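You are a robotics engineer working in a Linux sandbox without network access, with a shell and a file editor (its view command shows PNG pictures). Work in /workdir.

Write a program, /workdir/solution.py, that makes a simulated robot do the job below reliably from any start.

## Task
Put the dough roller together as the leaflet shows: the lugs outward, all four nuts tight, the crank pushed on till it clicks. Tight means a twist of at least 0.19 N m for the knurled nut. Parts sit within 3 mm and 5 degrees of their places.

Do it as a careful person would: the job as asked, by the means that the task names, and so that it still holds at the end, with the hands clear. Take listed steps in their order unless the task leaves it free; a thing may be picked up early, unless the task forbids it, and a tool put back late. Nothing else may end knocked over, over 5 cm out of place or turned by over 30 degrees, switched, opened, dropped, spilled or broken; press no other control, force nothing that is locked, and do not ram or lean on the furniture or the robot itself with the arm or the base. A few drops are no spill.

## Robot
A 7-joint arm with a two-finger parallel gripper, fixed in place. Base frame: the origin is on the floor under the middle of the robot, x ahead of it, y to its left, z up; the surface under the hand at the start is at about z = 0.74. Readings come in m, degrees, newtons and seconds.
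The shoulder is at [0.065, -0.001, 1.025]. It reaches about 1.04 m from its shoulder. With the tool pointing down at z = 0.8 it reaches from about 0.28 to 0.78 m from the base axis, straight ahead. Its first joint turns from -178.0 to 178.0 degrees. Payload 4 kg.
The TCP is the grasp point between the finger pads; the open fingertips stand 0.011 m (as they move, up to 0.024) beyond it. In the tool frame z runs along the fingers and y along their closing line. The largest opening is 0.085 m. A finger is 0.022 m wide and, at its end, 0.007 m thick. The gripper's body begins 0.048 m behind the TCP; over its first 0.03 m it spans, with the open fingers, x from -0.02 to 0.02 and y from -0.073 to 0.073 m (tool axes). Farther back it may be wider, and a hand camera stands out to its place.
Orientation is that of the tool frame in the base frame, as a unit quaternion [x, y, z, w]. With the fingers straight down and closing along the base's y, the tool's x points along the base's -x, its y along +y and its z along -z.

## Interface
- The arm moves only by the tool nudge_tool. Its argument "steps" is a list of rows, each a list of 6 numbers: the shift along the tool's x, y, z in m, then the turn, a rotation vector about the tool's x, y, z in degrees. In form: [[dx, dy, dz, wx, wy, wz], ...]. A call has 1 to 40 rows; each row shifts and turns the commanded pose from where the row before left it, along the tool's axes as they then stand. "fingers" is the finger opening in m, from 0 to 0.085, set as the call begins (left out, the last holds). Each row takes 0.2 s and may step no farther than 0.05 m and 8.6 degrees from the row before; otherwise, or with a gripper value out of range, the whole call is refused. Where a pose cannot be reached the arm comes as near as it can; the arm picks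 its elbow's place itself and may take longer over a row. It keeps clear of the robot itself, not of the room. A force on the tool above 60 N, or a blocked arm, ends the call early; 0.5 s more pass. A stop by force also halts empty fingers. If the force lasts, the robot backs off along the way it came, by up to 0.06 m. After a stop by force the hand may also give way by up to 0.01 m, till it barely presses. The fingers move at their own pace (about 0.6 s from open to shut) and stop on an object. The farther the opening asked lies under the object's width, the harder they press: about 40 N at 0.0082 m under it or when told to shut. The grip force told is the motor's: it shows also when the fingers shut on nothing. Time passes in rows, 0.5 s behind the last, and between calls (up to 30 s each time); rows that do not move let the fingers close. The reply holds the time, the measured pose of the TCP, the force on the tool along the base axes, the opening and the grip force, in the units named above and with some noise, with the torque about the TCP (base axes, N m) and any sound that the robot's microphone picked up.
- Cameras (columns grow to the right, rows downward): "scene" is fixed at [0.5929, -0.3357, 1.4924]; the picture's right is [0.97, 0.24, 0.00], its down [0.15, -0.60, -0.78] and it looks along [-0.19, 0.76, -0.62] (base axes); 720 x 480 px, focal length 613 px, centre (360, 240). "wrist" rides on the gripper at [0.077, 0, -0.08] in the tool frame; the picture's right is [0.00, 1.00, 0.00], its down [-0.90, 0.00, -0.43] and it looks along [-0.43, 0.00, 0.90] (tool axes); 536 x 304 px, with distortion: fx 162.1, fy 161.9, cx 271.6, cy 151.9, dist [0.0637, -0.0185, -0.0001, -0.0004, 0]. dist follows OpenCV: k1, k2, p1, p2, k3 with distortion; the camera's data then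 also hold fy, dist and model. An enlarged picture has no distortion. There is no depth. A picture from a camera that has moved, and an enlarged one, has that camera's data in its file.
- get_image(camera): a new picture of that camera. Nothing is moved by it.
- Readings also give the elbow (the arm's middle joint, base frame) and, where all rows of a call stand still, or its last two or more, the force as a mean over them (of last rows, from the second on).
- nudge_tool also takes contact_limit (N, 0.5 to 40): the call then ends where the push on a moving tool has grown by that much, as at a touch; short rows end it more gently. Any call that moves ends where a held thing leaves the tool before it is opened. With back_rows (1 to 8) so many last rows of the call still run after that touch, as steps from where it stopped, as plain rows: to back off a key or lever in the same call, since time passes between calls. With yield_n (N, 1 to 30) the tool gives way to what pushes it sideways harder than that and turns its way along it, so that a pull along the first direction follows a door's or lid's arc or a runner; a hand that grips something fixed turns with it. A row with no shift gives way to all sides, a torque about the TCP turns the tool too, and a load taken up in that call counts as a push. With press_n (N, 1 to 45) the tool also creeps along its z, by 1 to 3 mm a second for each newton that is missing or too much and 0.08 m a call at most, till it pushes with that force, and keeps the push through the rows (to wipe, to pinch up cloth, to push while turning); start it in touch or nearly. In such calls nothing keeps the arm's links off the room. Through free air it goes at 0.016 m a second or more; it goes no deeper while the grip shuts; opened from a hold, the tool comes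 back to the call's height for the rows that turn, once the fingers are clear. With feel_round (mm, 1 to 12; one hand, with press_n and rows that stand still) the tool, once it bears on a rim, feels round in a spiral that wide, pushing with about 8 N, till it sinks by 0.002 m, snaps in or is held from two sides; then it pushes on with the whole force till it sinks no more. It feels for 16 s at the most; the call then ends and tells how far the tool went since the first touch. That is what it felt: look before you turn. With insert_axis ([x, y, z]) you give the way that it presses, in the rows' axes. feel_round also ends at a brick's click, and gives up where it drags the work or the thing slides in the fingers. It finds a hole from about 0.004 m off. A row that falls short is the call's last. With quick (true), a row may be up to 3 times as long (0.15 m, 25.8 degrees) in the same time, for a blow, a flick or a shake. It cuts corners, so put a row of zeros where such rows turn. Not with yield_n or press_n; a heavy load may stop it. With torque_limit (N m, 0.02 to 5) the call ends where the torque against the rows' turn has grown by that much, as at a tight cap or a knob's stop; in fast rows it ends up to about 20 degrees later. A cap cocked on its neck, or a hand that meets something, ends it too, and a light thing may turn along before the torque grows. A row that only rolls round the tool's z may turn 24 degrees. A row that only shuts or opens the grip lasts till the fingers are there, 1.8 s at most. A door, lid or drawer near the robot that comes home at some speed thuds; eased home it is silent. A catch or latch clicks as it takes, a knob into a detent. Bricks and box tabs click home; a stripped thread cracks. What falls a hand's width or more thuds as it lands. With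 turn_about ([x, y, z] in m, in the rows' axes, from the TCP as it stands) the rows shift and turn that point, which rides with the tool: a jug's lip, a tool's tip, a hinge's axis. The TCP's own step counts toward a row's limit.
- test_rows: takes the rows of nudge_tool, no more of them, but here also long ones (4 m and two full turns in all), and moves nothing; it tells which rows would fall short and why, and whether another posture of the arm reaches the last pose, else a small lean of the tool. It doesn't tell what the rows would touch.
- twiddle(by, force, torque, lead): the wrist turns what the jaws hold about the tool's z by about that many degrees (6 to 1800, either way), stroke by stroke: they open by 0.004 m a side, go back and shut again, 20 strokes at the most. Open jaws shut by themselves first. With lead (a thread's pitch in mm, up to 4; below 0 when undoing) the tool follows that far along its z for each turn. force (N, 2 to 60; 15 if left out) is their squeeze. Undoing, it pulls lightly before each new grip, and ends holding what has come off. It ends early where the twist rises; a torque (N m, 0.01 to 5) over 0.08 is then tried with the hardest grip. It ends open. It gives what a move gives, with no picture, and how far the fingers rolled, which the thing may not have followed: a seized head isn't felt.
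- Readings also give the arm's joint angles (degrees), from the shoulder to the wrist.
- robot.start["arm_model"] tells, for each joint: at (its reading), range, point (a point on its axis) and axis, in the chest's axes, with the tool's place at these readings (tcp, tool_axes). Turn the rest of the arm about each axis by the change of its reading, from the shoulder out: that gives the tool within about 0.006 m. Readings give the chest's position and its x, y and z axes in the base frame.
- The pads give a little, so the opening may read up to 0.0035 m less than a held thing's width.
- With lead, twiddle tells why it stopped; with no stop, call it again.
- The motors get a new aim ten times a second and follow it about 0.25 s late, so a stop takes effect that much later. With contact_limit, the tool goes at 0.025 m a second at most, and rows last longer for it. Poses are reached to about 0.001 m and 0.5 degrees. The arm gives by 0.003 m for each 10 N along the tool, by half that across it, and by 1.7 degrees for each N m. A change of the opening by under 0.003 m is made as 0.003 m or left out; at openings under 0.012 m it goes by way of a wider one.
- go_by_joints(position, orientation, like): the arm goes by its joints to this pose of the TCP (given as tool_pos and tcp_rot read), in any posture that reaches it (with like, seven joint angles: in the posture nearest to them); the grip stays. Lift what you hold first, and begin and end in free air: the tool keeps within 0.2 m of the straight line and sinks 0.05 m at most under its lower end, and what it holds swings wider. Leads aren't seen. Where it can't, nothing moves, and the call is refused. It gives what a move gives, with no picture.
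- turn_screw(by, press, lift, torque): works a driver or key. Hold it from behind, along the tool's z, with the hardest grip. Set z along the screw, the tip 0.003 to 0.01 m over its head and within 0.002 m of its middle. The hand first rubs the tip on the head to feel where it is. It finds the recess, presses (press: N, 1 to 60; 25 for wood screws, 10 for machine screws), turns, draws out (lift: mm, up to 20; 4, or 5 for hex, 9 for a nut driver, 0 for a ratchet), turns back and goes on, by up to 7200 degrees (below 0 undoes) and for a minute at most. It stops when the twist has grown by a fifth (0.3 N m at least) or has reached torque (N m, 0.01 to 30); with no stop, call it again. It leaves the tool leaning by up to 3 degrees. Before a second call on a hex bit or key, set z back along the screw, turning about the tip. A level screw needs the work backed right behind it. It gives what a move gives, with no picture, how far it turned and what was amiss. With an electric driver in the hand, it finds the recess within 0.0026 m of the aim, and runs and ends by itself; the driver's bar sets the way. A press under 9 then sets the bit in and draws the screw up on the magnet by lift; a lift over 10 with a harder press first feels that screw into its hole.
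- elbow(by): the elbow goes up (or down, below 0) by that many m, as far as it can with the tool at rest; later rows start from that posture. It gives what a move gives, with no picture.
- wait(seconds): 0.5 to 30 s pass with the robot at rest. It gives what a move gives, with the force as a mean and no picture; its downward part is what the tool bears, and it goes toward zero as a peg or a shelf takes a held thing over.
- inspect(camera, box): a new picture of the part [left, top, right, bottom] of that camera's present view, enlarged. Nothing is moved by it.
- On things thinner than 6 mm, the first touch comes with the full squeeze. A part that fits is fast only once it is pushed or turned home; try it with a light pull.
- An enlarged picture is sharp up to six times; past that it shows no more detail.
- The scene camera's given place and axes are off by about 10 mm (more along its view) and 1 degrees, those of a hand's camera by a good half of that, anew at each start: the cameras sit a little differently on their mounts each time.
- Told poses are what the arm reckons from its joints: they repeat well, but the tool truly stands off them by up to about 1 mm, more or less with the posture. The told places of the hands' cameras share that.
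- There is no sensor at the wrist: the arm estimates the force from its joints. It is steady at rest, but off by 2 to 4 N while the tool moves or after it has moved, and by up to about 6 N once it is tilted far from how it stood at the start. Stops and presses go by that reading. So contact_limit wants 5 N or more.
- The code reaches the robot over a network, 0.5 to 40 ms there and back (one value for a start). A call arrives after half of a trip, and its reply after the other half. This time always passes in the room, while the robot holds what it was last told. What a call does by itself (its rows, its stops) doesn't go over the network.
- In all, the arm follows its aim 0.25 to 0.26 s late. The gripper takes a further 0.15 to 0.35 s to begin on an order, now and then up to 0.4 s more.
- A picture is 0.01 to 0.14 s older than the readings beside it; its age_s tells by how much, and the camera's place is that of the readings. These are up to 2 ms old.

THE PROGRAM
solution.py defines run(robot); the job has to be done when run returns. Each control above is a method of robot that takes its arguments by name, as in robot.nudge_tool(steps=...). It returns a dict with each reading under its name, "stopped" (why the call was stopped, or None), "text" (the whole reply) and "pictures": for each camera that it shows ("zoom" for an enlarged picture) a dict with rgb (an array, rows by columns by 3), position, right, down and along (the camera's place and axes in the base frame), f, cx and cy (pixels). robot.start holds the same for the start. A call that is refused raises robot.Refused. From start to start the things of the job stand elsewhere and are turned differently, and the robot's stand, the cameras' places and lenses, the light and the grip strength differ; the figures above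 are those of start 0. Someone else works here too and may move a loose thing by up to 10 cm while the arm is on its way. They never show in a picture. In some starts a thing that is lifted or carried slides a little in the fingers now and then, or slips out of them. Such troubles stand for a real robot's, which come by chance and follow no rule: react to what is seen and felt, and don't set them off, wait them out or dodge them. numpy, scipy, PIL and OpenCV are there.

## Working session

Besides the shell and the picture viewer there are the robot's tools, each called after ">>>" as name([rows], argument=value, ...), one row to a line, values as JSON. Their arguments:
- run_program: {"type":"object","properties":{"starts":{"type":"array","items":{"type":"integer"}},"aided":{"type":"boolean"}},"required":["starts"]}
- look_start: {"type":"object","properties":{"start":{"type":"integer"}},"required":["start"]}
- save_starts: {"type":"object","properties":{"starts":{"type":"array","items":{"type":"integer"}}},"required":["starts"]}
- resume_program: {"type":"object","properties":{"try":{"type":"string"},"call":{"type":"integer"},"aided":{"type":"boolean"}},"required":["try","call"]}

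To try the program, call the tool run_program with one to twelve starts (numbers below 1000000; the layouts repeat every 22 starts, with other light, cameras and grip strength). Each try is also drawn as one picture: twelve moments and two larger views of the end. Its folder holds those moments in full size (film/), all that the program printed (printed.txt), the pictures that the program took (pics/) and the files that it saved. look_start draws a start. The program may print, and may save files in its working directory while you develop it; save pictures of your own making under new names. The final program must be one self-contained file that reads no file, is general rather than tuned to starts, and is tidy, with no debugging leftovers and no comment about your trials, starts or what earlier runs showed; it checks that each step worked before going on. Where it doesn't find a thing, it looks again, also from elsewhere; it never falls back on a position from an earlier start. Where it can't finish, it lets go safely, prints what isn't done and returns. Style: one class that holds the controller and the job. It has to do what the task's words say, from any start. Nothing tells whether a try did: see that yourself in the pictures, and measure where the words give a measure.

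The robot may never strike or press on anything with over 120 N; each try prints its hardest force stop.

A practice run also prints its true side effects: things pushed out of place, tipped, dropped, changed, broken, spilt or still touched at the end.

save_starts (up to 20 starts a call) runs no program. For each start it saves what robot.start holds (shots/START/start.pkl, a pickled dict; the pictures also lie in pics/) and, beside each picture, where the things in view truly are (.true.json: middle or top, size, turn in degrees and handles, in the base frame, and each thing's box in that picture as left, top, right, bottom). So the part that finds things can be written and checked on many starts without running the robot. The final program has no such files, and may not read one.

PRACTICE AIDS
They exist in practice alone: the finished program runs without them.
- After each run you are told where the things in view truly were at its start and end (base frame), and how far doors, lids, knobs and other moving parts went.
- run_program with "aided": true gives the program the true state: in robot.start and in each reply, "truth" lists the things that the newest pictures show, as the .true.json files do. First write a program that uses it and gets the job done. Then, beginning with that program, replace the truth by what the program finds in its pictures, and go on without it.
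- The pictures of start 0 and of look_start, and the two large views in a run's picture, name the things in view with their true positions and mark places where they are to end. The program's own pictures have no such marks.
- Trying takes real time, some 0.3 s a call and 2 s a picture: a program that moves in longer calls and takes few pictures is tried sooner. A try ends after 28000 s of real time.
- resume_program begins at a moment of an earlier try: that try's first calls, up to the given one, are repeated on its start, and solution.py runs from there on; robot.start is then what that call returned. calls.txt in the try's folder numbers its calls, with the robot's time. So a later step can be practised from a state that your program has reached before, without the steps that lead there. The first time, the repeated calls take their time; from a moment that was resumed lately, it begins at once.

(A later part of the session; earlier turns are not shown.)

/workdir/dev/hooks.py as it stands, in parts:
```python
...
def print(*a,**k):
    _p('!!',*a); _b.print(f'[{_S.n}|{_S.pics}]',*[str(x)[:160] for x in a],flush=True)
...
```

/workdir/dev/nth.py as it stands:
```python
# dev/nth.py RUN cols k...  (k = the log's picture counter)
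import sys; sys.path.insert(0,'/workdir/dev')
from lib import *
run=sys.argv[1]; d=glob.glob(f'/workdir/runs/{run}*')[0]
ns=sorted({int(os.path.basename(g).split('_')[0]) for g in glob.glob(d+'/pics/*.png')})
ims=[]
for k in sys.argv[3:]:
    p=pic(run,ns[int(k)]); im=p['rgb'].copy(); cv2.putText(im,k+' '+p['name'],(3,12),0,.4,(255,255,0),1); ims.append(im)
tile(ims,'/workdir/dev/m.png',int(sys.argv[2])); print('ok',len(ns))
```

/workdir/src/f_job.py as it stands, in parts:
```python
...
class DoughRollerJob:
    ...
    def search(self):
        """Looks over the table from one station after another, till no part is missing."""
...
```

```bash
cd /workdir && ls runs/037_start3000/pics | wc -l; grep -n "nut" runs/037_start3000/log.txt | cut -c1-220 | head -60; cat dev/hooks.py | head -150
```

```text
1156
3:[ 34|  9] search ['bush', 'driving roller', 'spacer', 'idle roller', 'pressure block', 'bridge', 'nut', 'crank'] mishap False
10:[ 47| 19] recognise 1 ('nut',) [-80.0, 160.0, 15.0] [[0.45, 0.0]] -> ('nut', '[-81.1, 160.3, 0.3] yaw 46.0 tilt 0.1', 'err [0.6, -6.6, 0.3] yaw 0.0 vs 109.0 tilt 0') 0.1s
11:[ 47| 19] scan 0 -> 6 missing ['bush', 'spacer', 'pressure block', 'nut', 'crank']
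16:[ 56| 25] recognise 1 ('nut',) [243.0, -168.0, 15.0] [[0.56, 0.0]] -> ('nut', '[242.8, -168.4, -0.4] yaw 45.3 tilt 0.1', 'err [-2.6, 1.0, 0.4] yaw -0.7 vs 138.0 tilt 0') 0.1s
17:[ 57| 26] recognise 1 ('nut',) [151.0, 43.0, 15.0] [[0.53, 0.0]] -> ('nut', '[150.3, 44.9, -0.1] yaw 46.5 tilt 0.1', 'err [1.4, -1.2, 0.3] yaw 0.5 vs -39.0 tilt 0') 0.0s
18:[ 57| 26] scan 6 -> 12 missing ['bush', 'pressure block', 'nut']
21:[ 64| 30] recognise 1 ('nut',) [146.0, 447.0, 15.0] [[0.08, 0.0]] -> None 0.0s
22:[ 65| 31] recognise 1 ('nut',) [-14.0, 136.0, 15.0] [[0.44, 0.0]] -> None 0.0s
23:[ 65| 31] scan 12 -> 13 missing ['bush', 'nut']
26:[ 71| 34] scan 13 -> 14 missing ['nut']
27:[ 76| 36] recognise 1 ('nut',) [49.0, 442.0, 15.0] [[0.1, 0.0]] -> None 0.0s
28:[ 77| 37] recognise 1 ('nut',) [-65.0, 442.0, 16.0] [[0.16, 0.0]] -> None 0.0s
29:[ 77| 37] scan 14 -> 14 missing ['nut']
30:[ 82| 39] recognise 1 ('nut',) [81.0, 451.0, 15.0] [[0.12, 0.0]] -> None 0.0s
31:[ 82| 39] scan 14 -> 14 missing ['nut']
35:[ 89| 43] scan 14 -> 14 missing ['nut']
36:[ 93| 44] scan 14 -> 14 missing ['nut']
37:[ 97| 45] scan 14 -> 14 missing ['nut']
38:[100| 46] scan 14 -> 14 missing ['nut']
39:[104| 47] scan 14 -> 14 missing ['nut']
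40:[108| 48] scan 14 -> 14 missing ['nut']
41:[125| 54] recognise 3 ['nut'] [-14.0, 134.0, 14.0] [[0.44, 0.42, 0.37]] -> None 2.1s
42:[130| 55] scan 14 -> 14 missing ['nut']
43:[134| 56] scan 14 -> 14 missing ['nut']
44:[138| 57] scan 14 -> 14 missing ['nut']
45:[142| 58] scan 14 -> 14 missing ['nut']
46:[146| 59] scan 14 -> 14 missing ['nut']
47:[161| 65] recognise 3 ['nut'] [174.0, -32.0, 210.0] [[0.15, 0.14, 0.14]] -> None 1.7s
48:[164| 66] scan 14 -> 14 missing ['nut']
49:[167| 67] scan 14 -> 14 missing ['nut']
50:[171| 68] scan 14 -> 14 missing ['nut']
51:[175| 69] scan 14 -> 14 missing ['nut']
52:[192| 75] recognise 3 ['nut'] [-13.0, 136.0, 14.0] [[0.45, 0.37, 0.37]] -> None 2.7s
53:[197| 76] scan 14 -> 14 missing ['nut']
54:[201| 77] scan 14 -> 14 missing ['nut']
55:[218| 83] recognise 3 ['nut'] [259.0, 59.0, 10.0] [[0.01, 0.01, 0.01]] -> None 2.0s
56:[223| 84] scan 14 -> 14 missing ['nut']
66:[235| 85] scan 14 -> 14 missing ['nut']
67:[239| 86] scan 14 -> 14 missing ['nut']
68:[239| 86] searched; unfound {'nut'} [('leaflet', '[-320.0, 217.3, 0.4] yaw 1.4 tilt 0.0'), ('cradle', '[-328.8, 94.2, 0.5] yaw 2.5 tilt 0.1')]
70:[242| 87] scan 14 -> 14 missing ['nut']
88:[268| 92] scan 13 -> 13 missing ['nut']
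117:[305| 99] scan 12 -> 12 missing ['nut']
141:[342|105] scan 11 -> 11 missing ['nut']
163:[378|110] scan 10 -> 10 missing ['nut']
189:[410|115] scan 9 -> 9 missing ['nut']
207:[438|121] scan 8 -> 8 missing ['nut']
249:[482|129] scan 7 -> 7 missing ['nut']
252:[488|131] scan 7 -> 7 missing ['nut']
275:[517|137] scan 6 -> 6 missing ['nut']
292:[544|142] scan 5 -> 5 missing ['nut']
316:[576|146] search ['nut'] mishap [-300.0, -30.0, 0.0]
317:[581|147] scan 4 -> 4 missing ['nut']
318:[584|148] scan 4 -> 4 missing ['nut']
319:[588|149] scan 4 -> 4 missing ['nut']
320:[592|150] scan 4 -> 4 missing ['nut']
321:[609|156] recognise 3 ['nut'] [-15.0, 134.0, 14.0] [[0.34, 0.34, 0.34]] -> None 1.7s
322:[614|157] scan 4 -> 4 missing ['nut']
323:[618|158] scan 4 -> 4 missing ['nut']
324:[622|159] scan 4 -> 4 missing ['nut']


# ================================================================ development hooks (never in the final program)
import time as _time, pickle as _pickle
from PIL import Image as _Image
_KIND={'brass bush':'bush','spacer block':'spacer','pressure block':'pressure block','knurled nut':'nut','bearing bridge':'bridge','crank':'crank','driving roller':'driving roller','idle roller':'idle roller'}
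_S=Record(n=0,pics=0,job=None,truth=[],depth=0,fits=[])
import builtins as _b
_LOG=[None]
def _p(*a):
    if _LOG[0] is None: _LOG[0]=open('log.txt','w')
    _b.print(f'[{_S.n:3d}|{_S.pics:3d}]'+' '*_S.depth,*a,flush=True,file=_LOG[0])
def print(*a,**k):
    _p('!!',*a); _b.print(f'[{_S.n}|{_S.pics}]',*[str(x)[:160] for x in a],flush=True)
def _r(v,k=1): return np.round(np.asarray(v,float),k).tolist()
def _inframe(pose):
    r=inverse(_S.job.frame.pose)@pose
    return f'{_r(r[:3,3]*1000)} yaw {heading(r[:3,0]):.1f} tilt {angle_between(r[:3,2],UP):.1f}'
def _desc(tool):
    j=posture(_S.job.arm,tool); z=_S.job.frame.pose[:3,:3].T@-tool[:3,2]
    return f"lean {angle_between(tool[:3,2],-UP):.0f}>{heading(z):.0f} j4 {j[3]:.0f} j6 {j[5]:.0f} j7 {j[6]:.0f}"
def _overlay(view,items,name):
    im=view.rgb.copy()
    for sh,pose in items:
        b=view.blockers; view.blockers=[e for e in b if e[0] is not sh]
        e=visible_edges(sh,pose,view,300); view.blockers=b
        for p,o in zip(e.pixels,e.outline):
            cv2.circle(im,(int(round(p[0]*16)),int(round(p[1]*16))),12,(255,0,255) if o else (0,255,255),-1,cv2.LINE_AA,4)
    _Image.fromarray(im).save(f'o{_S.pics:03d}_{name}.jpg',quality=88)
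class _Spy:
    def __init__(s,robot): s.r=robot; s.start=robot.start; s.Refused=robot.Refused
    def __getattr__(s,name):
        f=getattr(s.r,name)
        def call(**k):
            _S.n+=1
            try: r=f(**k)
            except Exception as e:
                _p('REFUSED',name,e); raise
            if r.get('pictures'): _S.pics+=1
            if r.get('truth'): _S.truth=r['truth']
            o={a:b for a,b in k.items() if a not in('steps','position','orientation','like','camera','box')}
            odd=[l for l in r['text'].split('\n') if l.split(':')[0] not in ('clock','tool_pos','tcp_rot','wrist_force','mean force','torque','opening','grip_force','joint angles','elbow','chest position','chest axes',"joints allow a turn about the tool's z of") and l.strip() and not l.startswith('truth')]
            if name=='elbow': _p('   . elbow j',_r(_S.job.reply['joint angles'],0),'->',_r(r['joint angles'],0),'tool moved',_r(1000*(np.array(r['tool_pos'])-_S.job.reply['tool_pos'])),r['stopped'])
            if name in('nudge_tool','go_by_joints','twiddle','wait') and (VERBOSE or r['stopped'] or name=='twiddle' or 'heard' in r['text'] or 'press_n' in o):
                _p('   .',name,len(k.get('steps',[])),{a:(_r(b,3)) for a,b in o.items()},'t',r['clock'],'F',r['wrist_force'],'T',r['torque'],'op',r['opening'],r['grip_force'],'j',_r(r['joint angles'],0),'|',' / '.join(odd).split('; the commanded')[0].replace('the force on the tool changed by as much as was asked','touch')[:300])
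            return r
        return call
def _wrap(name,after=None,before=None):
    f=getattr(DoughRollerJob,name)
    def g(self,*a,**k):
        _S.job=self
        if before: before(self,*a,**k)
        t=_time.process_time()
        r=f(self,*a,**k)
        _S.cpu=_time.process_time()-t
        if after: after(self,r,*a,**k)
        return r
    setattr(DoughRollerJob,name,g)
_fe=fit_edges
def fit_edges(*a,**k):
    r=_fe(*a,**k); _S.fit=r; _S.fits.append(r); _S.views=a[1]; return r
_fl=fit_lying
def fit_lying(*a,**k):
    r=_fl(*a,**k); _S.mark=r[1]; _S.__dict__.setdefault('lmarks',[]).append(round(r[1],2)); return r
_lo=locate
def locate(shape,views,*a,**k):
    r=_lo(shape,views,*a,**k); _S.__dict__.setdefault('marks',[]).append([round(q[1],2) for q in r[:3]]); _S.view=views[0]; return r
def _vs_truth(part):
    c=carry(part.pose,part.shape.middle)
    T=[t for t in _S.truth if _KIND.get(t['name'])==part.kind]
    if not T: return ''
    t=min(T,key=lambda t:np.linalg.norm(c-t['centre'])); return f"err {_r((c-t['centre'])*1000)} yaw {heading(part.pose[:3,0]):.1f} vs {t['yaw']} tilt {t['tilt']}"
def _cal(self,r,rough):
    _p('calibrated',len(_S.views),'views share',round(_S.fit[1],2),'frame',_r(self.frame.pose[:3,3],4),round(heading(self.frame.pose[:3,0]),2),'x',_r(_S.fit[0]*1000))
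    for i,v in enumerate(_S.views): _overlay(v,[(self.frame.shape,self.frame.pose)],f'cal{i}')
_wrap('calibrate',_cal)
def _id(self,r,kinds,middle,views):
    r=_S.added
    _p('recognise',len(views),kinds,_r(carry(inverse(self.frame.pose),middle)*1000,0),_S.marks,'->',r and (r.kind,_inframe(r.pose),_vs_truth(r)),f'{_S.cpu:.1f}s')
    if r and (OVERLAYS>1 or len(views)>1):
        for i,v in enumerate(views): _overlay(v,[(r.shape,r.pose)],f'id{i}')
_wrap('add',None,lambda self,part:setattr(_S,'added',part))
_wrap('recognise',_id,lambda *a:(setattr(_S,'marks',[]),setattr(_S,'added',None)))
_wrap('scan',lambda self,r:(_S.pre_scan!=len(self.loose) or self.missing()) and _p('scan',_S.pre_scan,'->',len(self.loose),'missing',self.missing()),lambda self:setattr(_S,'pre_scan',len(self.loose)))
_wrap('search',lambda self,r:_p('searched; unfound',self.unfound,[(t.kind,_inframe(t.pose)) for t in self.fixed if t.kind in ('cradle','leaflet')]),lambda self:_p('search',self.missing(),'mishap',self.mishap is not None and _r(carry(inverse(self.frame.pose),self.mishap)*1000,0)))
_wrap('set_down',lambda self,r,goals:_p('set down',_S.down.kind,_inframe(_S.down.pose),_desc(self.way[0]),'kept',any(p is _S.down for p in self.loose)),lambda self,goals:setattr(_S,'down',self.held))
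def _ch(self,r,kind,seat):
    _p('choose',kind,r and f"{'seat' if r.final else 'STAGE'} w{r.grip.width:.0f} cost {r.cost:.0f} at {_inframe(r.part.pose)} {_desc(r.pick.tool)}",f'{_S.cpu:.1f}s')
_wrap('choose',_ch)
def _sl(self,r,part):
    _p('sight_lying',r,_S.lmarks,_inframe(part.pose),_vs_truth(part)); _overlay(_S.views[0],[(part.shape,part.pose)],'lying')
_wrap('sight_lying',_sl,lambda *a:setattr(_S,'lmarks',[]))
def _sh(self,r,*a):
    pose=r.tool@inverse(self.held.grip.pose); d=inverse(self.held.grip.pose)@_S.pre_grip; m=carry(inverse(self.held.grip.pose),self.held.shape.middle)-carry(inverse(_S.pre_grip),self.held.shape.middle)
    _p('sight_held share',round(_S.fits[0][1],2),round(max(f[1] for f in _S.fits),2),_S.fits[0][2],'moved',_r(m*1000,1),round(np.degrees(rotation_vector(d)[1]),1),f'{_S.cpu:.1f}s',_inframe(pose),_vs_truth(Record(kind=self.held.kind,shape=self.held.shape,pose=pose)))
    if not a: _overlay(r,[(self.held.shape,pose)],'held')
def _shb(self,*a): _S.pre_grip=self.held.grip.pose; _S.fits=[]
_wrap('sight_held',_sh,_shb)
def _ss(self,r,kind,put):
    if r[1]: _p('WRONG WAY')
    r=r[0]
    _p('sight_seated',kind,[round(float(f[1]),2) for f in _S.fits[1:]][:8],r and (_r(self.frame.pose[:3,:3].T@(r.pose[:3,3]-put.goal.seat[:3,3])*1000,2),round(colour_match(r.shape,r.pose,_S.views[0]),2),_vs_truth(r)))
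    _overlay(_S.views[0],[(shape_of(kind),r.pose if r else put.goal.seat)],'seated')
_wrap('sight_seated',_ss,lambda *a:setattr(_S,'fits',[]))
_wrap('bed_roller',lambda self,r,put:_p('bedded off',_r(self.frame.pose[:3,:3].T@(self.tool[:3,3]-put.tool[:3,3])*1000,2)))
def _sf(self,r,view):
    _p('sight_frame share',round(_S.fit[1],2),_S.fit[2],'x',_r(_S.fit[0]*1000,2))
    if self.held: _overlay(view,[(self.frame.shape,r),(self.held.shape,view.tool@inverse(self.held.grip.pose))],'frame')
_wrap('sight_frame',_sf)
_wrap('settle',lambda self,r,pose,back:_p('settled',_r(self.frame.pose[:3,:3].T@(self.tool[:3,3]-pose[:3,3])*1000,2),round(gap(self.tool,pose)[1],2),_desc(pose)))
_wrap('short_of',lambda self,r,put:_S.__dict__.get('last_short')!=_S.n and (setattr(_S,'last_short',_S.n) or 1) and _p('short',round(r*1000,2),'off',_r(self.frame.pose[:3,:3].T@(self.tool[:3,3]-put.tool[:3,3])*1000,2),'F',_r(self.frame.pose[:3,:3].T@self.reply['wrist_force'])))
_wrap('fit',lambda self,r,kind,*a:_p('== fitted',kind,'clock',self.reply['clock']))
_S.states={}
def _pic(self,view,points=None):
    _S.states[_S.pics]=dict(pose=view.pose,tool=view.tool,opening=round(self.held.grip.width if self.held else self.reply['opening']/MM),table_colour=self.table_colour,table=self.table,
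        fixed=[(t.kind,t.pose) for t in self.fixed],loose=[(t.kind,t.pose) for t in self.loose],held=self.held and (self.held.kind,self.held.grip.pose,self.held.grip.width))
_wrap('picture',_pic)
_wrap('recognise',lambda self,r,*a:_S.states[_S.pics].update(call=('recognise',a[:2],len(a[2]))))
_wrap('sight_lying',None,lambda self,part:setattr(_S,'pre',(part.kind,part.pose)))
_wrap('sight_lying',lambda self,r,part:_S.states[_S.pics].update(call=('lying',_S.pre)))
_wrap('move',lambda self,r,poses,*a,**k:VERBOSE and len(a) and a[0]==0.002 and _p('  miss',_r(self.frame.pose[:3,:3].T@(self.tool[:3,3]-poses[-1][:3,3])*1000,2),round(gap(self.tool,poses[-1])[1],2)))
_run=run
def run(robot):
    t=_time.time()
    try: _run(_Spy(robot))
    except Exception as e:
        import traceback; _p(traceback.format_exc()); print('CRASH',repr(e),traceback.extract_tb(e.__traceback__)[-1][1:3])
    finally: _pickle.dump(_S.states,open('states.pkl','wb')); print('END wall',round(_time.time()-t),'cpu',round(_time.process_time()),'fitted',len([t for t in _S.job.fixed if t.kind in STEPS]),'clock',_S.job.reply['clock'])

def _odd(r): return ' / '.join(l for l in r['text'].split('\n') if l.split(':')[0] not in ('clock','tool_pos','tcp_rot','wrist_force','mean force','torque','opening','grip_force','joint angles','elbow','chest position','chest axes',"joints allow a turn about the tool's z of") and l.strip() and not l.startswith('truth'))
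def _show(j,tag):
    F=inverse(j.frame.pose); t=F@j.tool; r=j.reply
    _p('X',tag,'t',r['clock'],'pos',np.round(t[:3,3]*1000,2).tolist(),'yaw',round(heading(t[:3,1]),1),'lean',round(angle_between(t[:3,2],-UP),2),'F',np.round(F[:3,:3]@r['wrist_force'],1).tolist(),'T',r['torque'],'op',r['opening'],'|',_odd(r)[:300])
def _truth(j,name):
    r=j.robot.get_image(camera='wrist')
    for t in r.get('truth',[]):
        if name in t['name']: _p('X   truth',t['name'],np.round(carry(inverse(j.frame.pose),t['centre'])*1000,1).tolist(),t['yaw'],t['tilt'])
def _fl2(self,r):
    L=[t for t in self.fixed if t.kind=='leaflet']
    _p('leaflet',_S.marks,L and _inframe(L[0].pose),f'{_S.cpu:.1f}s')
    if L: _overlay(_S.view,[(L[0].shape,L[0].pose)],'leaflet')
_wrap('find_leaflet',_fl2,lambda self:setattr(_S,'marks',[]))
_lr=low_route
def low_route(*a):
    t=_time.process_time(); r=_lr(*a); _S.route=r
    _p('route',r and len(r),f'{_time.process_time()-t:.1f}s',_r(posture(a[0],a[1]) if posture(a[0],a[1]) is not None else [0],0),_r(posture(a[0],a[2]),0)); return r
_wrap('carry_low',lambda self,r,way:r and _p('carried t',round(self.reply['clock']-_S.t0,1),'j',_r(self.reply['joint angles'],0),'miss',_r(gap(self.tool,way[2]),4)),lambda self,way:setattr(_S,'t0',self.reply['clock']))
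_mv=DoughRollerJob.move
def _move(self,poses,*a,**k):
    j0=self.reply['joint angles']
```

```bash
cd /workdir && python3 dev/nth.py 037_start3000 3 31 52 53 54 73 74 75 154 155 156 169 170
```

```text
ok 577
```

View /workdir/dev/m.png

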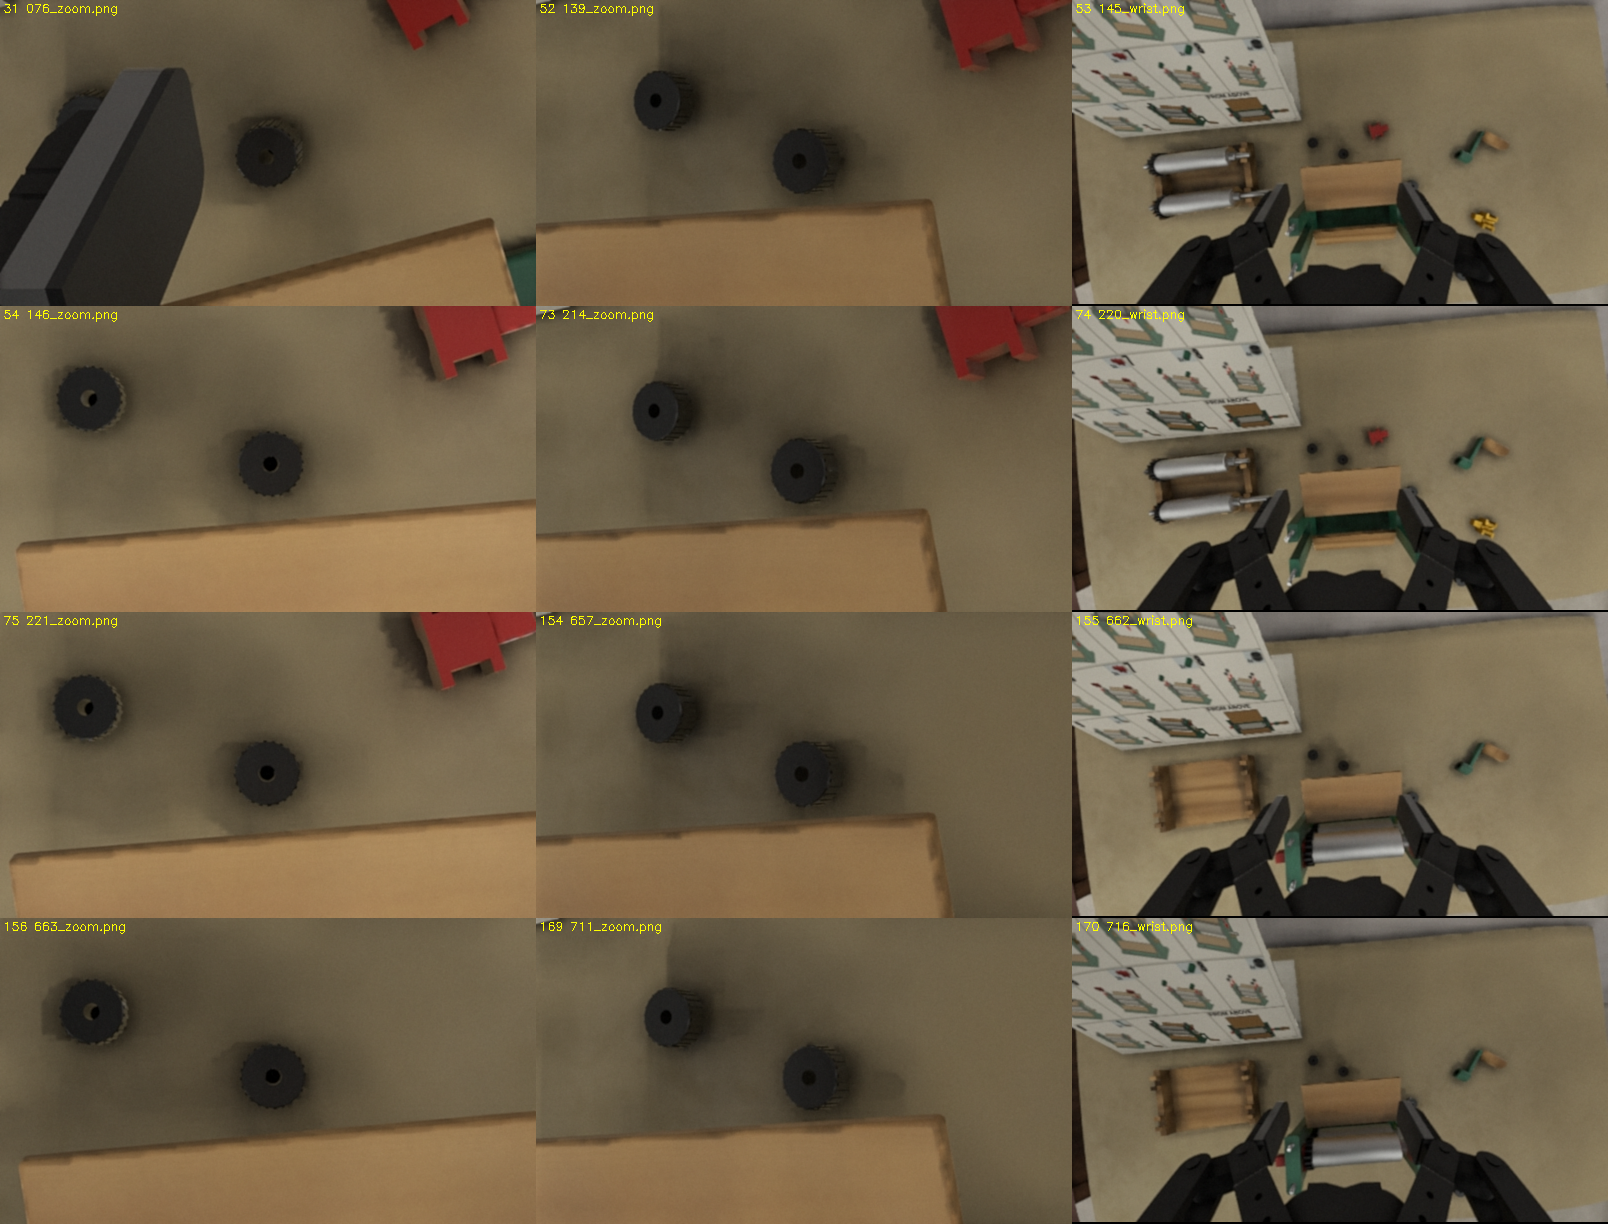

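```bash
cd /workdir && grep -h "recognise" runs/03[0-7]_*/log.txt runs/02[7-9]_*/log.txt | grep "nut" | python3 -c "
import sys,re,collections
H=collections.defaultdict(lambda:[0]*20)
for l in sys.stdin:
    m=re.search(r'recognise (\d) .*?\] \[\[([\d.]+)',l)
    if not m: continue
    H[(m[1],'None' in l.split('->')[1][:6])][int(float(m[2])*20)]+=1
print(' '*14,[round(i/20,2) for i in range(20)])
for k in sorted(H): print(k,H[k])
"; for d in runs/03[0-7]_* runs/02[7-9]_*; do [ -f $d/log.txt ] && grep -H "recognise" $d/log.txt | grep nut | grep -- "-> None" | grep -E "\[\[0\.(2[5-9]|[3-9])" | cut -c1-150; done | head -60; ls runs/030_*/pics | wc -l; sed -n '/def lying_poses/,/^def /p' src/*.py; sed -n '/nut/p' src/c_models.py
```

```text
               [0.0, 0.05, 0.1, 0.15, 0.2, 0.25, 0.3, 0.35, 0.4, 0.45, 0.5, 0.55, 0.6, 0.65, 0.7, 0.75, 0.8, 0.85, 0.9, 0.95]
('1', False) [0, 0, 0, 0, 0, 0, 0, 0, 0, 15, 36, 122, 91, 23, 14, 6, 9, 1, 0, 0]
('1', True) [32, 53, 179, 76, 114, 47, 7, 2, 5, 0, 1, 0, 0, 0, 0, 0, 0, 0, 0, 0]
('2', False) [0, 0, 0, 0, 0, 0, 0, 0, 0, 0, 1, 0, 1, 0, 0, 0, 0, 0, 0, 0]
('2', True) [0, 1, 0, 0, 0, 0, 0, 1, 0, 0, 0, 0, 0, 0, 0, 0, 0, 0, 0, 0]
('3', False) [0, 0, 0, 0, 0, 0, 0, 0, 0, 1, 5, 15, 9, 5, 11, 0, 0, 0, 0, 0]
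('3', True) [17, 6, 11, 5, 1, 1, 4, 12, 5, 1, 0, 0, 0, 0, 0, 0, 0, 0, 0, 0]
runs/030_start2014/log.txt:[110| 44] recognise 1 ('nut',) [372.0, -256.0, 15.0] [[0.29, 0.0]] -> None 0.0s
runs/030_start2019/log.txt:[ 55| 20] recognise 1 ('nut',) [-229.0, -280.0, 15.0] [[0.25, 0.0]] -> None 0.0s
runs/030_start2022/log.txt:[184| 58] recognise 1 ('nut',) [216.0, -279.0, 15.0] [[0.27, 0.0]] -> None 0.1s
runs/030_start2022/log.txt:[185| 59] recognise 1 ('nut',) [232.0, -254.0, 15.0] [[0.27, 0.0]] -> None 0.1s
runs/030_start2023/log.txt:[233| 69] recognise 1 ('nut',) [124.0, -251.0, 15.0] [[0.27, 0.0]] -> None 0.0s
runs/030_start2024/log.txt:[ 60| 25] recognise 1 ('nut',) [-221.0, -251.0, 15.0] [[0.29, 0.0]] -> None 0.0s
runs/030_start2024/log.txt:[271| 73] recognise 1 ('nut',) [-254.0, -252.0, 15.0] [[0.27, 0.0]] -> None 0.0s
runs/030_start2025/log.txt:[ 55| 19] recognise 1 ('nut',) [-26.0, -164.0, 15.0] [[0.26, 0.0]] -> None 0.0s
runs/030_start2027/log.txt:[ 60| 20] recognise 1 ('nut',) [-194.0, -254.0, 15.0] [[0.28, 0.0]] -> None 0.0s
runs/030_start2028/log.txt:[ 58| 19] recognise 1 ('nut',) [-208.0, -285.0, 15.0] [[0.27, 0.0]] -> None 0.0s
runs/030_start2028/log.txt:[ 59| 20] recognise 1 ('nut',) [-216.0, -250.0, 15.0] [[0.27, 0.0]] -> None 0.0s
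runs/031_start2020/log.txt:[496|116] recognise 1 ('nut',) [-147.0, 170.0, 15.0] [[0.51, 0.0]] -> None 0.0s
runs/031_start2020/log.txt:[614|155] recognise 3 ['nut'] [-99.0, 36.0, 132.0] [[0.26, 0.26, 0.25]] -> None 2.4s
runs/031_start2031/log.txt:[483|114] recognise 1 ('nut',) [89.0, -266.0, 15.0] [[0.28, 0.0]] -> None 0.0s
runs/031_start2032/log.txt:[130| 47] recognise 1 ('nut',) [-659.0, -80.0, 15.0] [[0.26, 0.0]] -> None 0.1s
runs/031_start2033/log.txt:[ 79| 39] recognise 1 ('nut',) [37.0, -264.0, 15.0] [[0.27, 0.0]] -> None 0.0s
runs/031_start2033/log.txt:[603|136] recognise 1 ('nut',) [-77.0, -268.0, 15.0] [[0.26, 0.0]] -> None 0.0s
runs/031_start2034/log.txt:[ 54| 26] recognise 1 ('nut',) [-654.0, 281.0, 15.0] [[0.26, 0.0]] -> None 0.0s
runs/031_start2035/log.txt:[223| 65] recognise 1 ('nut',) [-301.0, -277.0, 15.0] [[0.25, 0.0]] -> None 0.0s
runs/031_start2037/log.txt:[ 48| 20] recognise 1 ('nut',) [-320.0, -119.0, 15.0] [[0.34, 0.0]] -> None 0.0s
runs/032_start2034/log.txt:[ 54| 26] recognise 1 ('nut',) [-654.0, 279.0, 16.0] [[0.28, 0.0]] -> None 0.0s
runs/032_start2039/log.txt:[ 54| 25] recognise 1 ('nut',) [-195.0, -251.0, 15.0] [[0.25, 0.0]] -> None 0.0s
runs/032_start2042/log.txt:[ 44| 16] recognise 1 ('nut',) [-336.0, 10.0, 15.0] [[0.29, 0.0]] -> None 0.0s
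runs/032_start2045/log.txt:[212| 62] recognise 1 ('nut',) [124.0, -250.0, 15.0] [[0.29, 0.0]] -> None 0.0s
runs/032_start2045/log.txt:[259| 76] recognise 1 ('nut',) [-11.0, -267.0, 15.0] [[0.25, 0.0]] -> None 0.0s
runs/032_start2046/log.txt:[249| 78] recognise 1 ('nut',) [279.0, -286.0, 15.0] [[0.25, 0.0]] -> None 0.0s
runs/032_start2047/log.txt:[241| 67] recognise 1 ('nut',) [-268.0, -265.0, 15.0] [[0.26, 0.0]] -> None 0.0s
runs/032_start2048/log.txt:[626|139] recognise 1 ('nut',) [-261.0, -257.0, 15.0] [[0.27, 0.0]] -> None 0.0s
runs/037_start2049/log.txt:[152| 47] recognise 1 ('nut',) [-295.0, -255.0, 14.0] [[0.27, 0.0]] -> None 0.0s
runs/037_start2053/log.txt:[501|116] recognise 1 ('nut',) [86.0, -266.0, 15.0] [[0.29, 0.0]] -> None 0.0s
runs/037_start2054/log.txt:[234| 66] recognise 1 ('nut',) [-665.0, -71.0, 15.0] [[0.26, 0.0]] -> None 0.1s
runs/037_start2054/log.txt:[516|124] recognise 1 ('nut',) [170.0, -265.0, 15.0] [[0.25, 0.0]] -> None 0.0s
runs/037_start2054/log.txt:[577|138] recognise 3 ['nut'] [-12.0, 131.0, 14.0] [[0.43, 0.42, 0.41]] -> None 2.3s
runs/037_start2055/log.txt:[417|103] recognise 1 ('nut',) [-268.0, -265.0, 14.0] [[0.27, 0.0]] -> None 0.0s
runs/037_start2055/log.txt:[618|138] recognise 1 ('nut',) [-102.0, -262.0, 15.0] [[0.3, 0.0]] -> None 0.0s
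runs/037_start3000/log.txt:[ 65| 31] recognise 1 ('nut',) [-14.0, 136.0, 15.0] [[0.44, 0.0]] -> None 0.0s
runs/037_start3000/log.txt:[125| 54] recognise 3 ['nut'] [-14.0, 134.0, 14.0] [[0.44, 0.42, 0.37]] -> None 2.1s
runs/037_start3000/log.txt:[192| 75] recognise 3 ['nut'] [-13.0, 136.0, 14.0] [[0.45, 0.37, 0.37]] -> None 2.7s
runs/037_start3000/log.txt:[609|156] recognise 3 ['nut'] [-15.0, 134.0, 14.0] [[0.34, 0.34, 0.34]] -> None 1.7s
runs/037_start3000/log.txt:[662|171] recognise 3 ['nut'] [-16.0, 133.0, 18.0] [[0.35, 0.35, 0.34]] -> None 1.6s
runs/037_start3000/log.txt:[729|192] recognise 3 ['nut'] [-14.0, 134.0, 14.0] [[0.41, 0.35, 0.34]] -> None 1.7s
runs/037_start3000/log.txt:[915|237] recognise 3 ['nut'] [-16.0, 134.0, 14.0] [[0.35, 0.35, 0.35]] -> None 1.8s
runs/037_start3000/log.txt:[968|252] recognise 3 ['nut'] [-15.0, 133.0, 18.0] [[0.35, 0.35, 0.35]] -> None 2.0s
runs/037_start3000/log.txt:[1035|273] recognise 3 ['nut'] [-14.0, 133.0, 18.0] [[0.34, 0.34, 0.34]] -> None 2.0s
runs/037_start3000/log.txt:[1156|308] recognise 3 ['nut'] [-14.0, 132.0, 14.0] [[0.36, 0.35, 0.35]] -> None 2.2s
runs/037_start3000/log.txt:[1209|323] recognise 3 ['nut'] [-15.0, 133.0, 18.0] [[0.34, 0.34, 0.34]] -> None 2.4s
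runs/037_start3000/log.txt:[1276|344] recognise 3 ['nut'] [-13.0, 134.0, 14.0] [[0.35, 0.34, 0.34]] -> None 2.1s
runs/037_start3000/log.txt:[1419|377] recognise 3 ['nut'] [-14.0, 133.0, 10.0] [[0.36, 0.35, 0.35]] -> None 2.0s
runs/037_start3000/log.txt:[1472|392] recognise 3 ['nut'] [-15.0, 134.0, 18.0] [[0.37, 0.36, 0.36]] -> None 1.8s
runs/037_start3000/log.txt:[1539|413] recognise 3 ['nut'] [-13.0, 133.0, 14.0] [[0.35, 0.35, 0.35]] -> None 1.6s
runs/037_start3000/log.txt:[1653|443] recognise 3 ['nut'] [-15.0, 134.0, 10.0] [[0.34, 0.32, 0.32]] -> None 2.2s
runs/037_start3000/log.txt:[1706|458] recognise 3 ['nut'] [-15.0, 133.0, 18.0] [[0.36, 0.36, 0.35]] -> None 2.1s
runs/037_start3000/log.txt:[1773|479] recognise 3 ['nut'] [-15.0, 133.0, 14.0] [[0.4, 0.34, 0.33]] -> None 1.9s
runs/037_start3000/log.txt:[1799|487] recognise 3 ['nut'] [261.0, -64.0, 10.0] [[0.42, 0.42, 0.42]] -> None 1.4s
runs/037_start3000/log.txt:[1924|517] recognise 3 ['nut'] [-15.0, 134.0, 10.0] [[0.38, 0.33, 0.33]] -> None 2.3s
runs/037_start3000/log.txt:[1977|532] recognise 3 ['nut'] [-16.0, 133.0, 18.0] [[0.35, 0.34, 0.34]] -> None 1.9s
runs/037_start3000/log.txt:[2062|559] recognise 3 ['nut'] [-13.0, 133.0, 14.0] [[0.35, 0.35, 0.34]] -> None 2.1s
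runs/037_start3002/log.txt:[183| 62] recognise 1 ('nut',) [-114.0, -280.0, 15.0] [[0.26, 0.0]] -> None 0.0s
runs/027_start2002/log.txt:[209| 64] recognise 1 ('nut',) [-174.0, -258.0, 15.0] [[0.29, 0.0]] -> None 0.0s
runs/027_start6/log.txt:[ 51| 23] recognise 1 ('nut',) [78.0, 181.0, 15.0] [[0.28, 0.0]] -> None 0.0s
4001
def lying_poses(kind, spot, table, level):
    """Poses in which a part may lie at a spot: upright, in its other rests, or askew on something."""
    shape = shape_of(kind)
    lying = [shift(z=CRADLE_AXIS * MM)] * (kind in ROLLERS) + rests(kind)
    yaws = range(0, 360, 4 if kind in ROLLERS else 9)
    poses = [shift(*spot[:2], table) @ turn("z", yaw) @ rest for rest in lying[:1 if level else None]
             for yaw in ([0] if kind == "nut" and abs(rest[2, 2]) > 0.9 else yaws)]
    if level:
        return poses
    if kind in ROLLERS:
        turns = [turn("z", yaw) @ turn("y", tilt) for yaw in yaws for tilt in (-24, -12, 0, 12, 24)]
    else:
        vectors = Rotation.random(400 if kind == "nut" else 3000, 0).as_rotvec()
        turns = [twist(np.r_[0, 0, 0, vector]) for vector in vectors]
    return poses + [shift(*spot) @ turned @ shift(*-shape.middle) for turned in turns]


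# ---------------------------------------------------------------- the job

STEPS = ("bush", "driving roller", "spacer", "idle roller", "pressure block", "bridge", "nut", "crank")
# Patches of colour that may be parts: colour, least and most area, kinds.
PATCHES = (("pale", 2.5e-3, 2.5e-2, tuple(ROLLERS)), ("pale", 2e-4, 4e-3, ("spacer",)),
           ("green", 2.5e-4, 4e-3, ("bridge", "crank")), ("brass", 2e-4, 3e-3, ("bush",)),
           ("red", 2e-4, 3e-3, ("pressure block",)), ("black", 1.3e-4, 1.6e-3, ("nut",)))
# Spots to look at in a search, in the frame's axes.
STATIONS = ((-0.3, -0.03), (0.28, -0.03), (0.12, 0.22), (0.0, -0.17), (-0.14, 0.17), (0.36, 0.2), (-0.42, -0.16),
            (0.36, -0.17))
# From where to look closely at a spot: slopes and a bearing, as go_and_face takes them.
VIEWPOINTS = (((30, 20), 90), ((30, 20), 270), ((0, 15, 30), 180), ((35, 25), 50), ((35, 25), 310), ((20, 30), 0),
              ((45, 35), 150), ((45, 35), 210))
# Ways in which a part may have slid in the fingers (mm, mm, degrees).
SLIDES = [(across, along, pitch) for across, along in ((0, 0), (0, 6), (-6, 2), (6, 2)) for pitch in (-14, 0, 14)]
CRUISE = 0.33  # the height over the table at which the hand travels
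AMPLE = 6 * MM  # room enough round the hand
SURE = 0.45  # the least mark of a fit that counts as a part
PITCH, THREAD = 1 * MM, 6.4 * MM  # a nut's travel for each turn, and in all
TIGHT = 0.19  # N m


def thing(kind, pose, askew=False):
COLOUR_OF = {"bush": "brass", "spacer": "pale", "pressure block": "red", "bridge": "green", "nut": "black",
def nut_shape():
    return {"frame": frame_shape, "cradle": cradle_shape, "bridge": bridge_shape, "nut": nut_shape,
```

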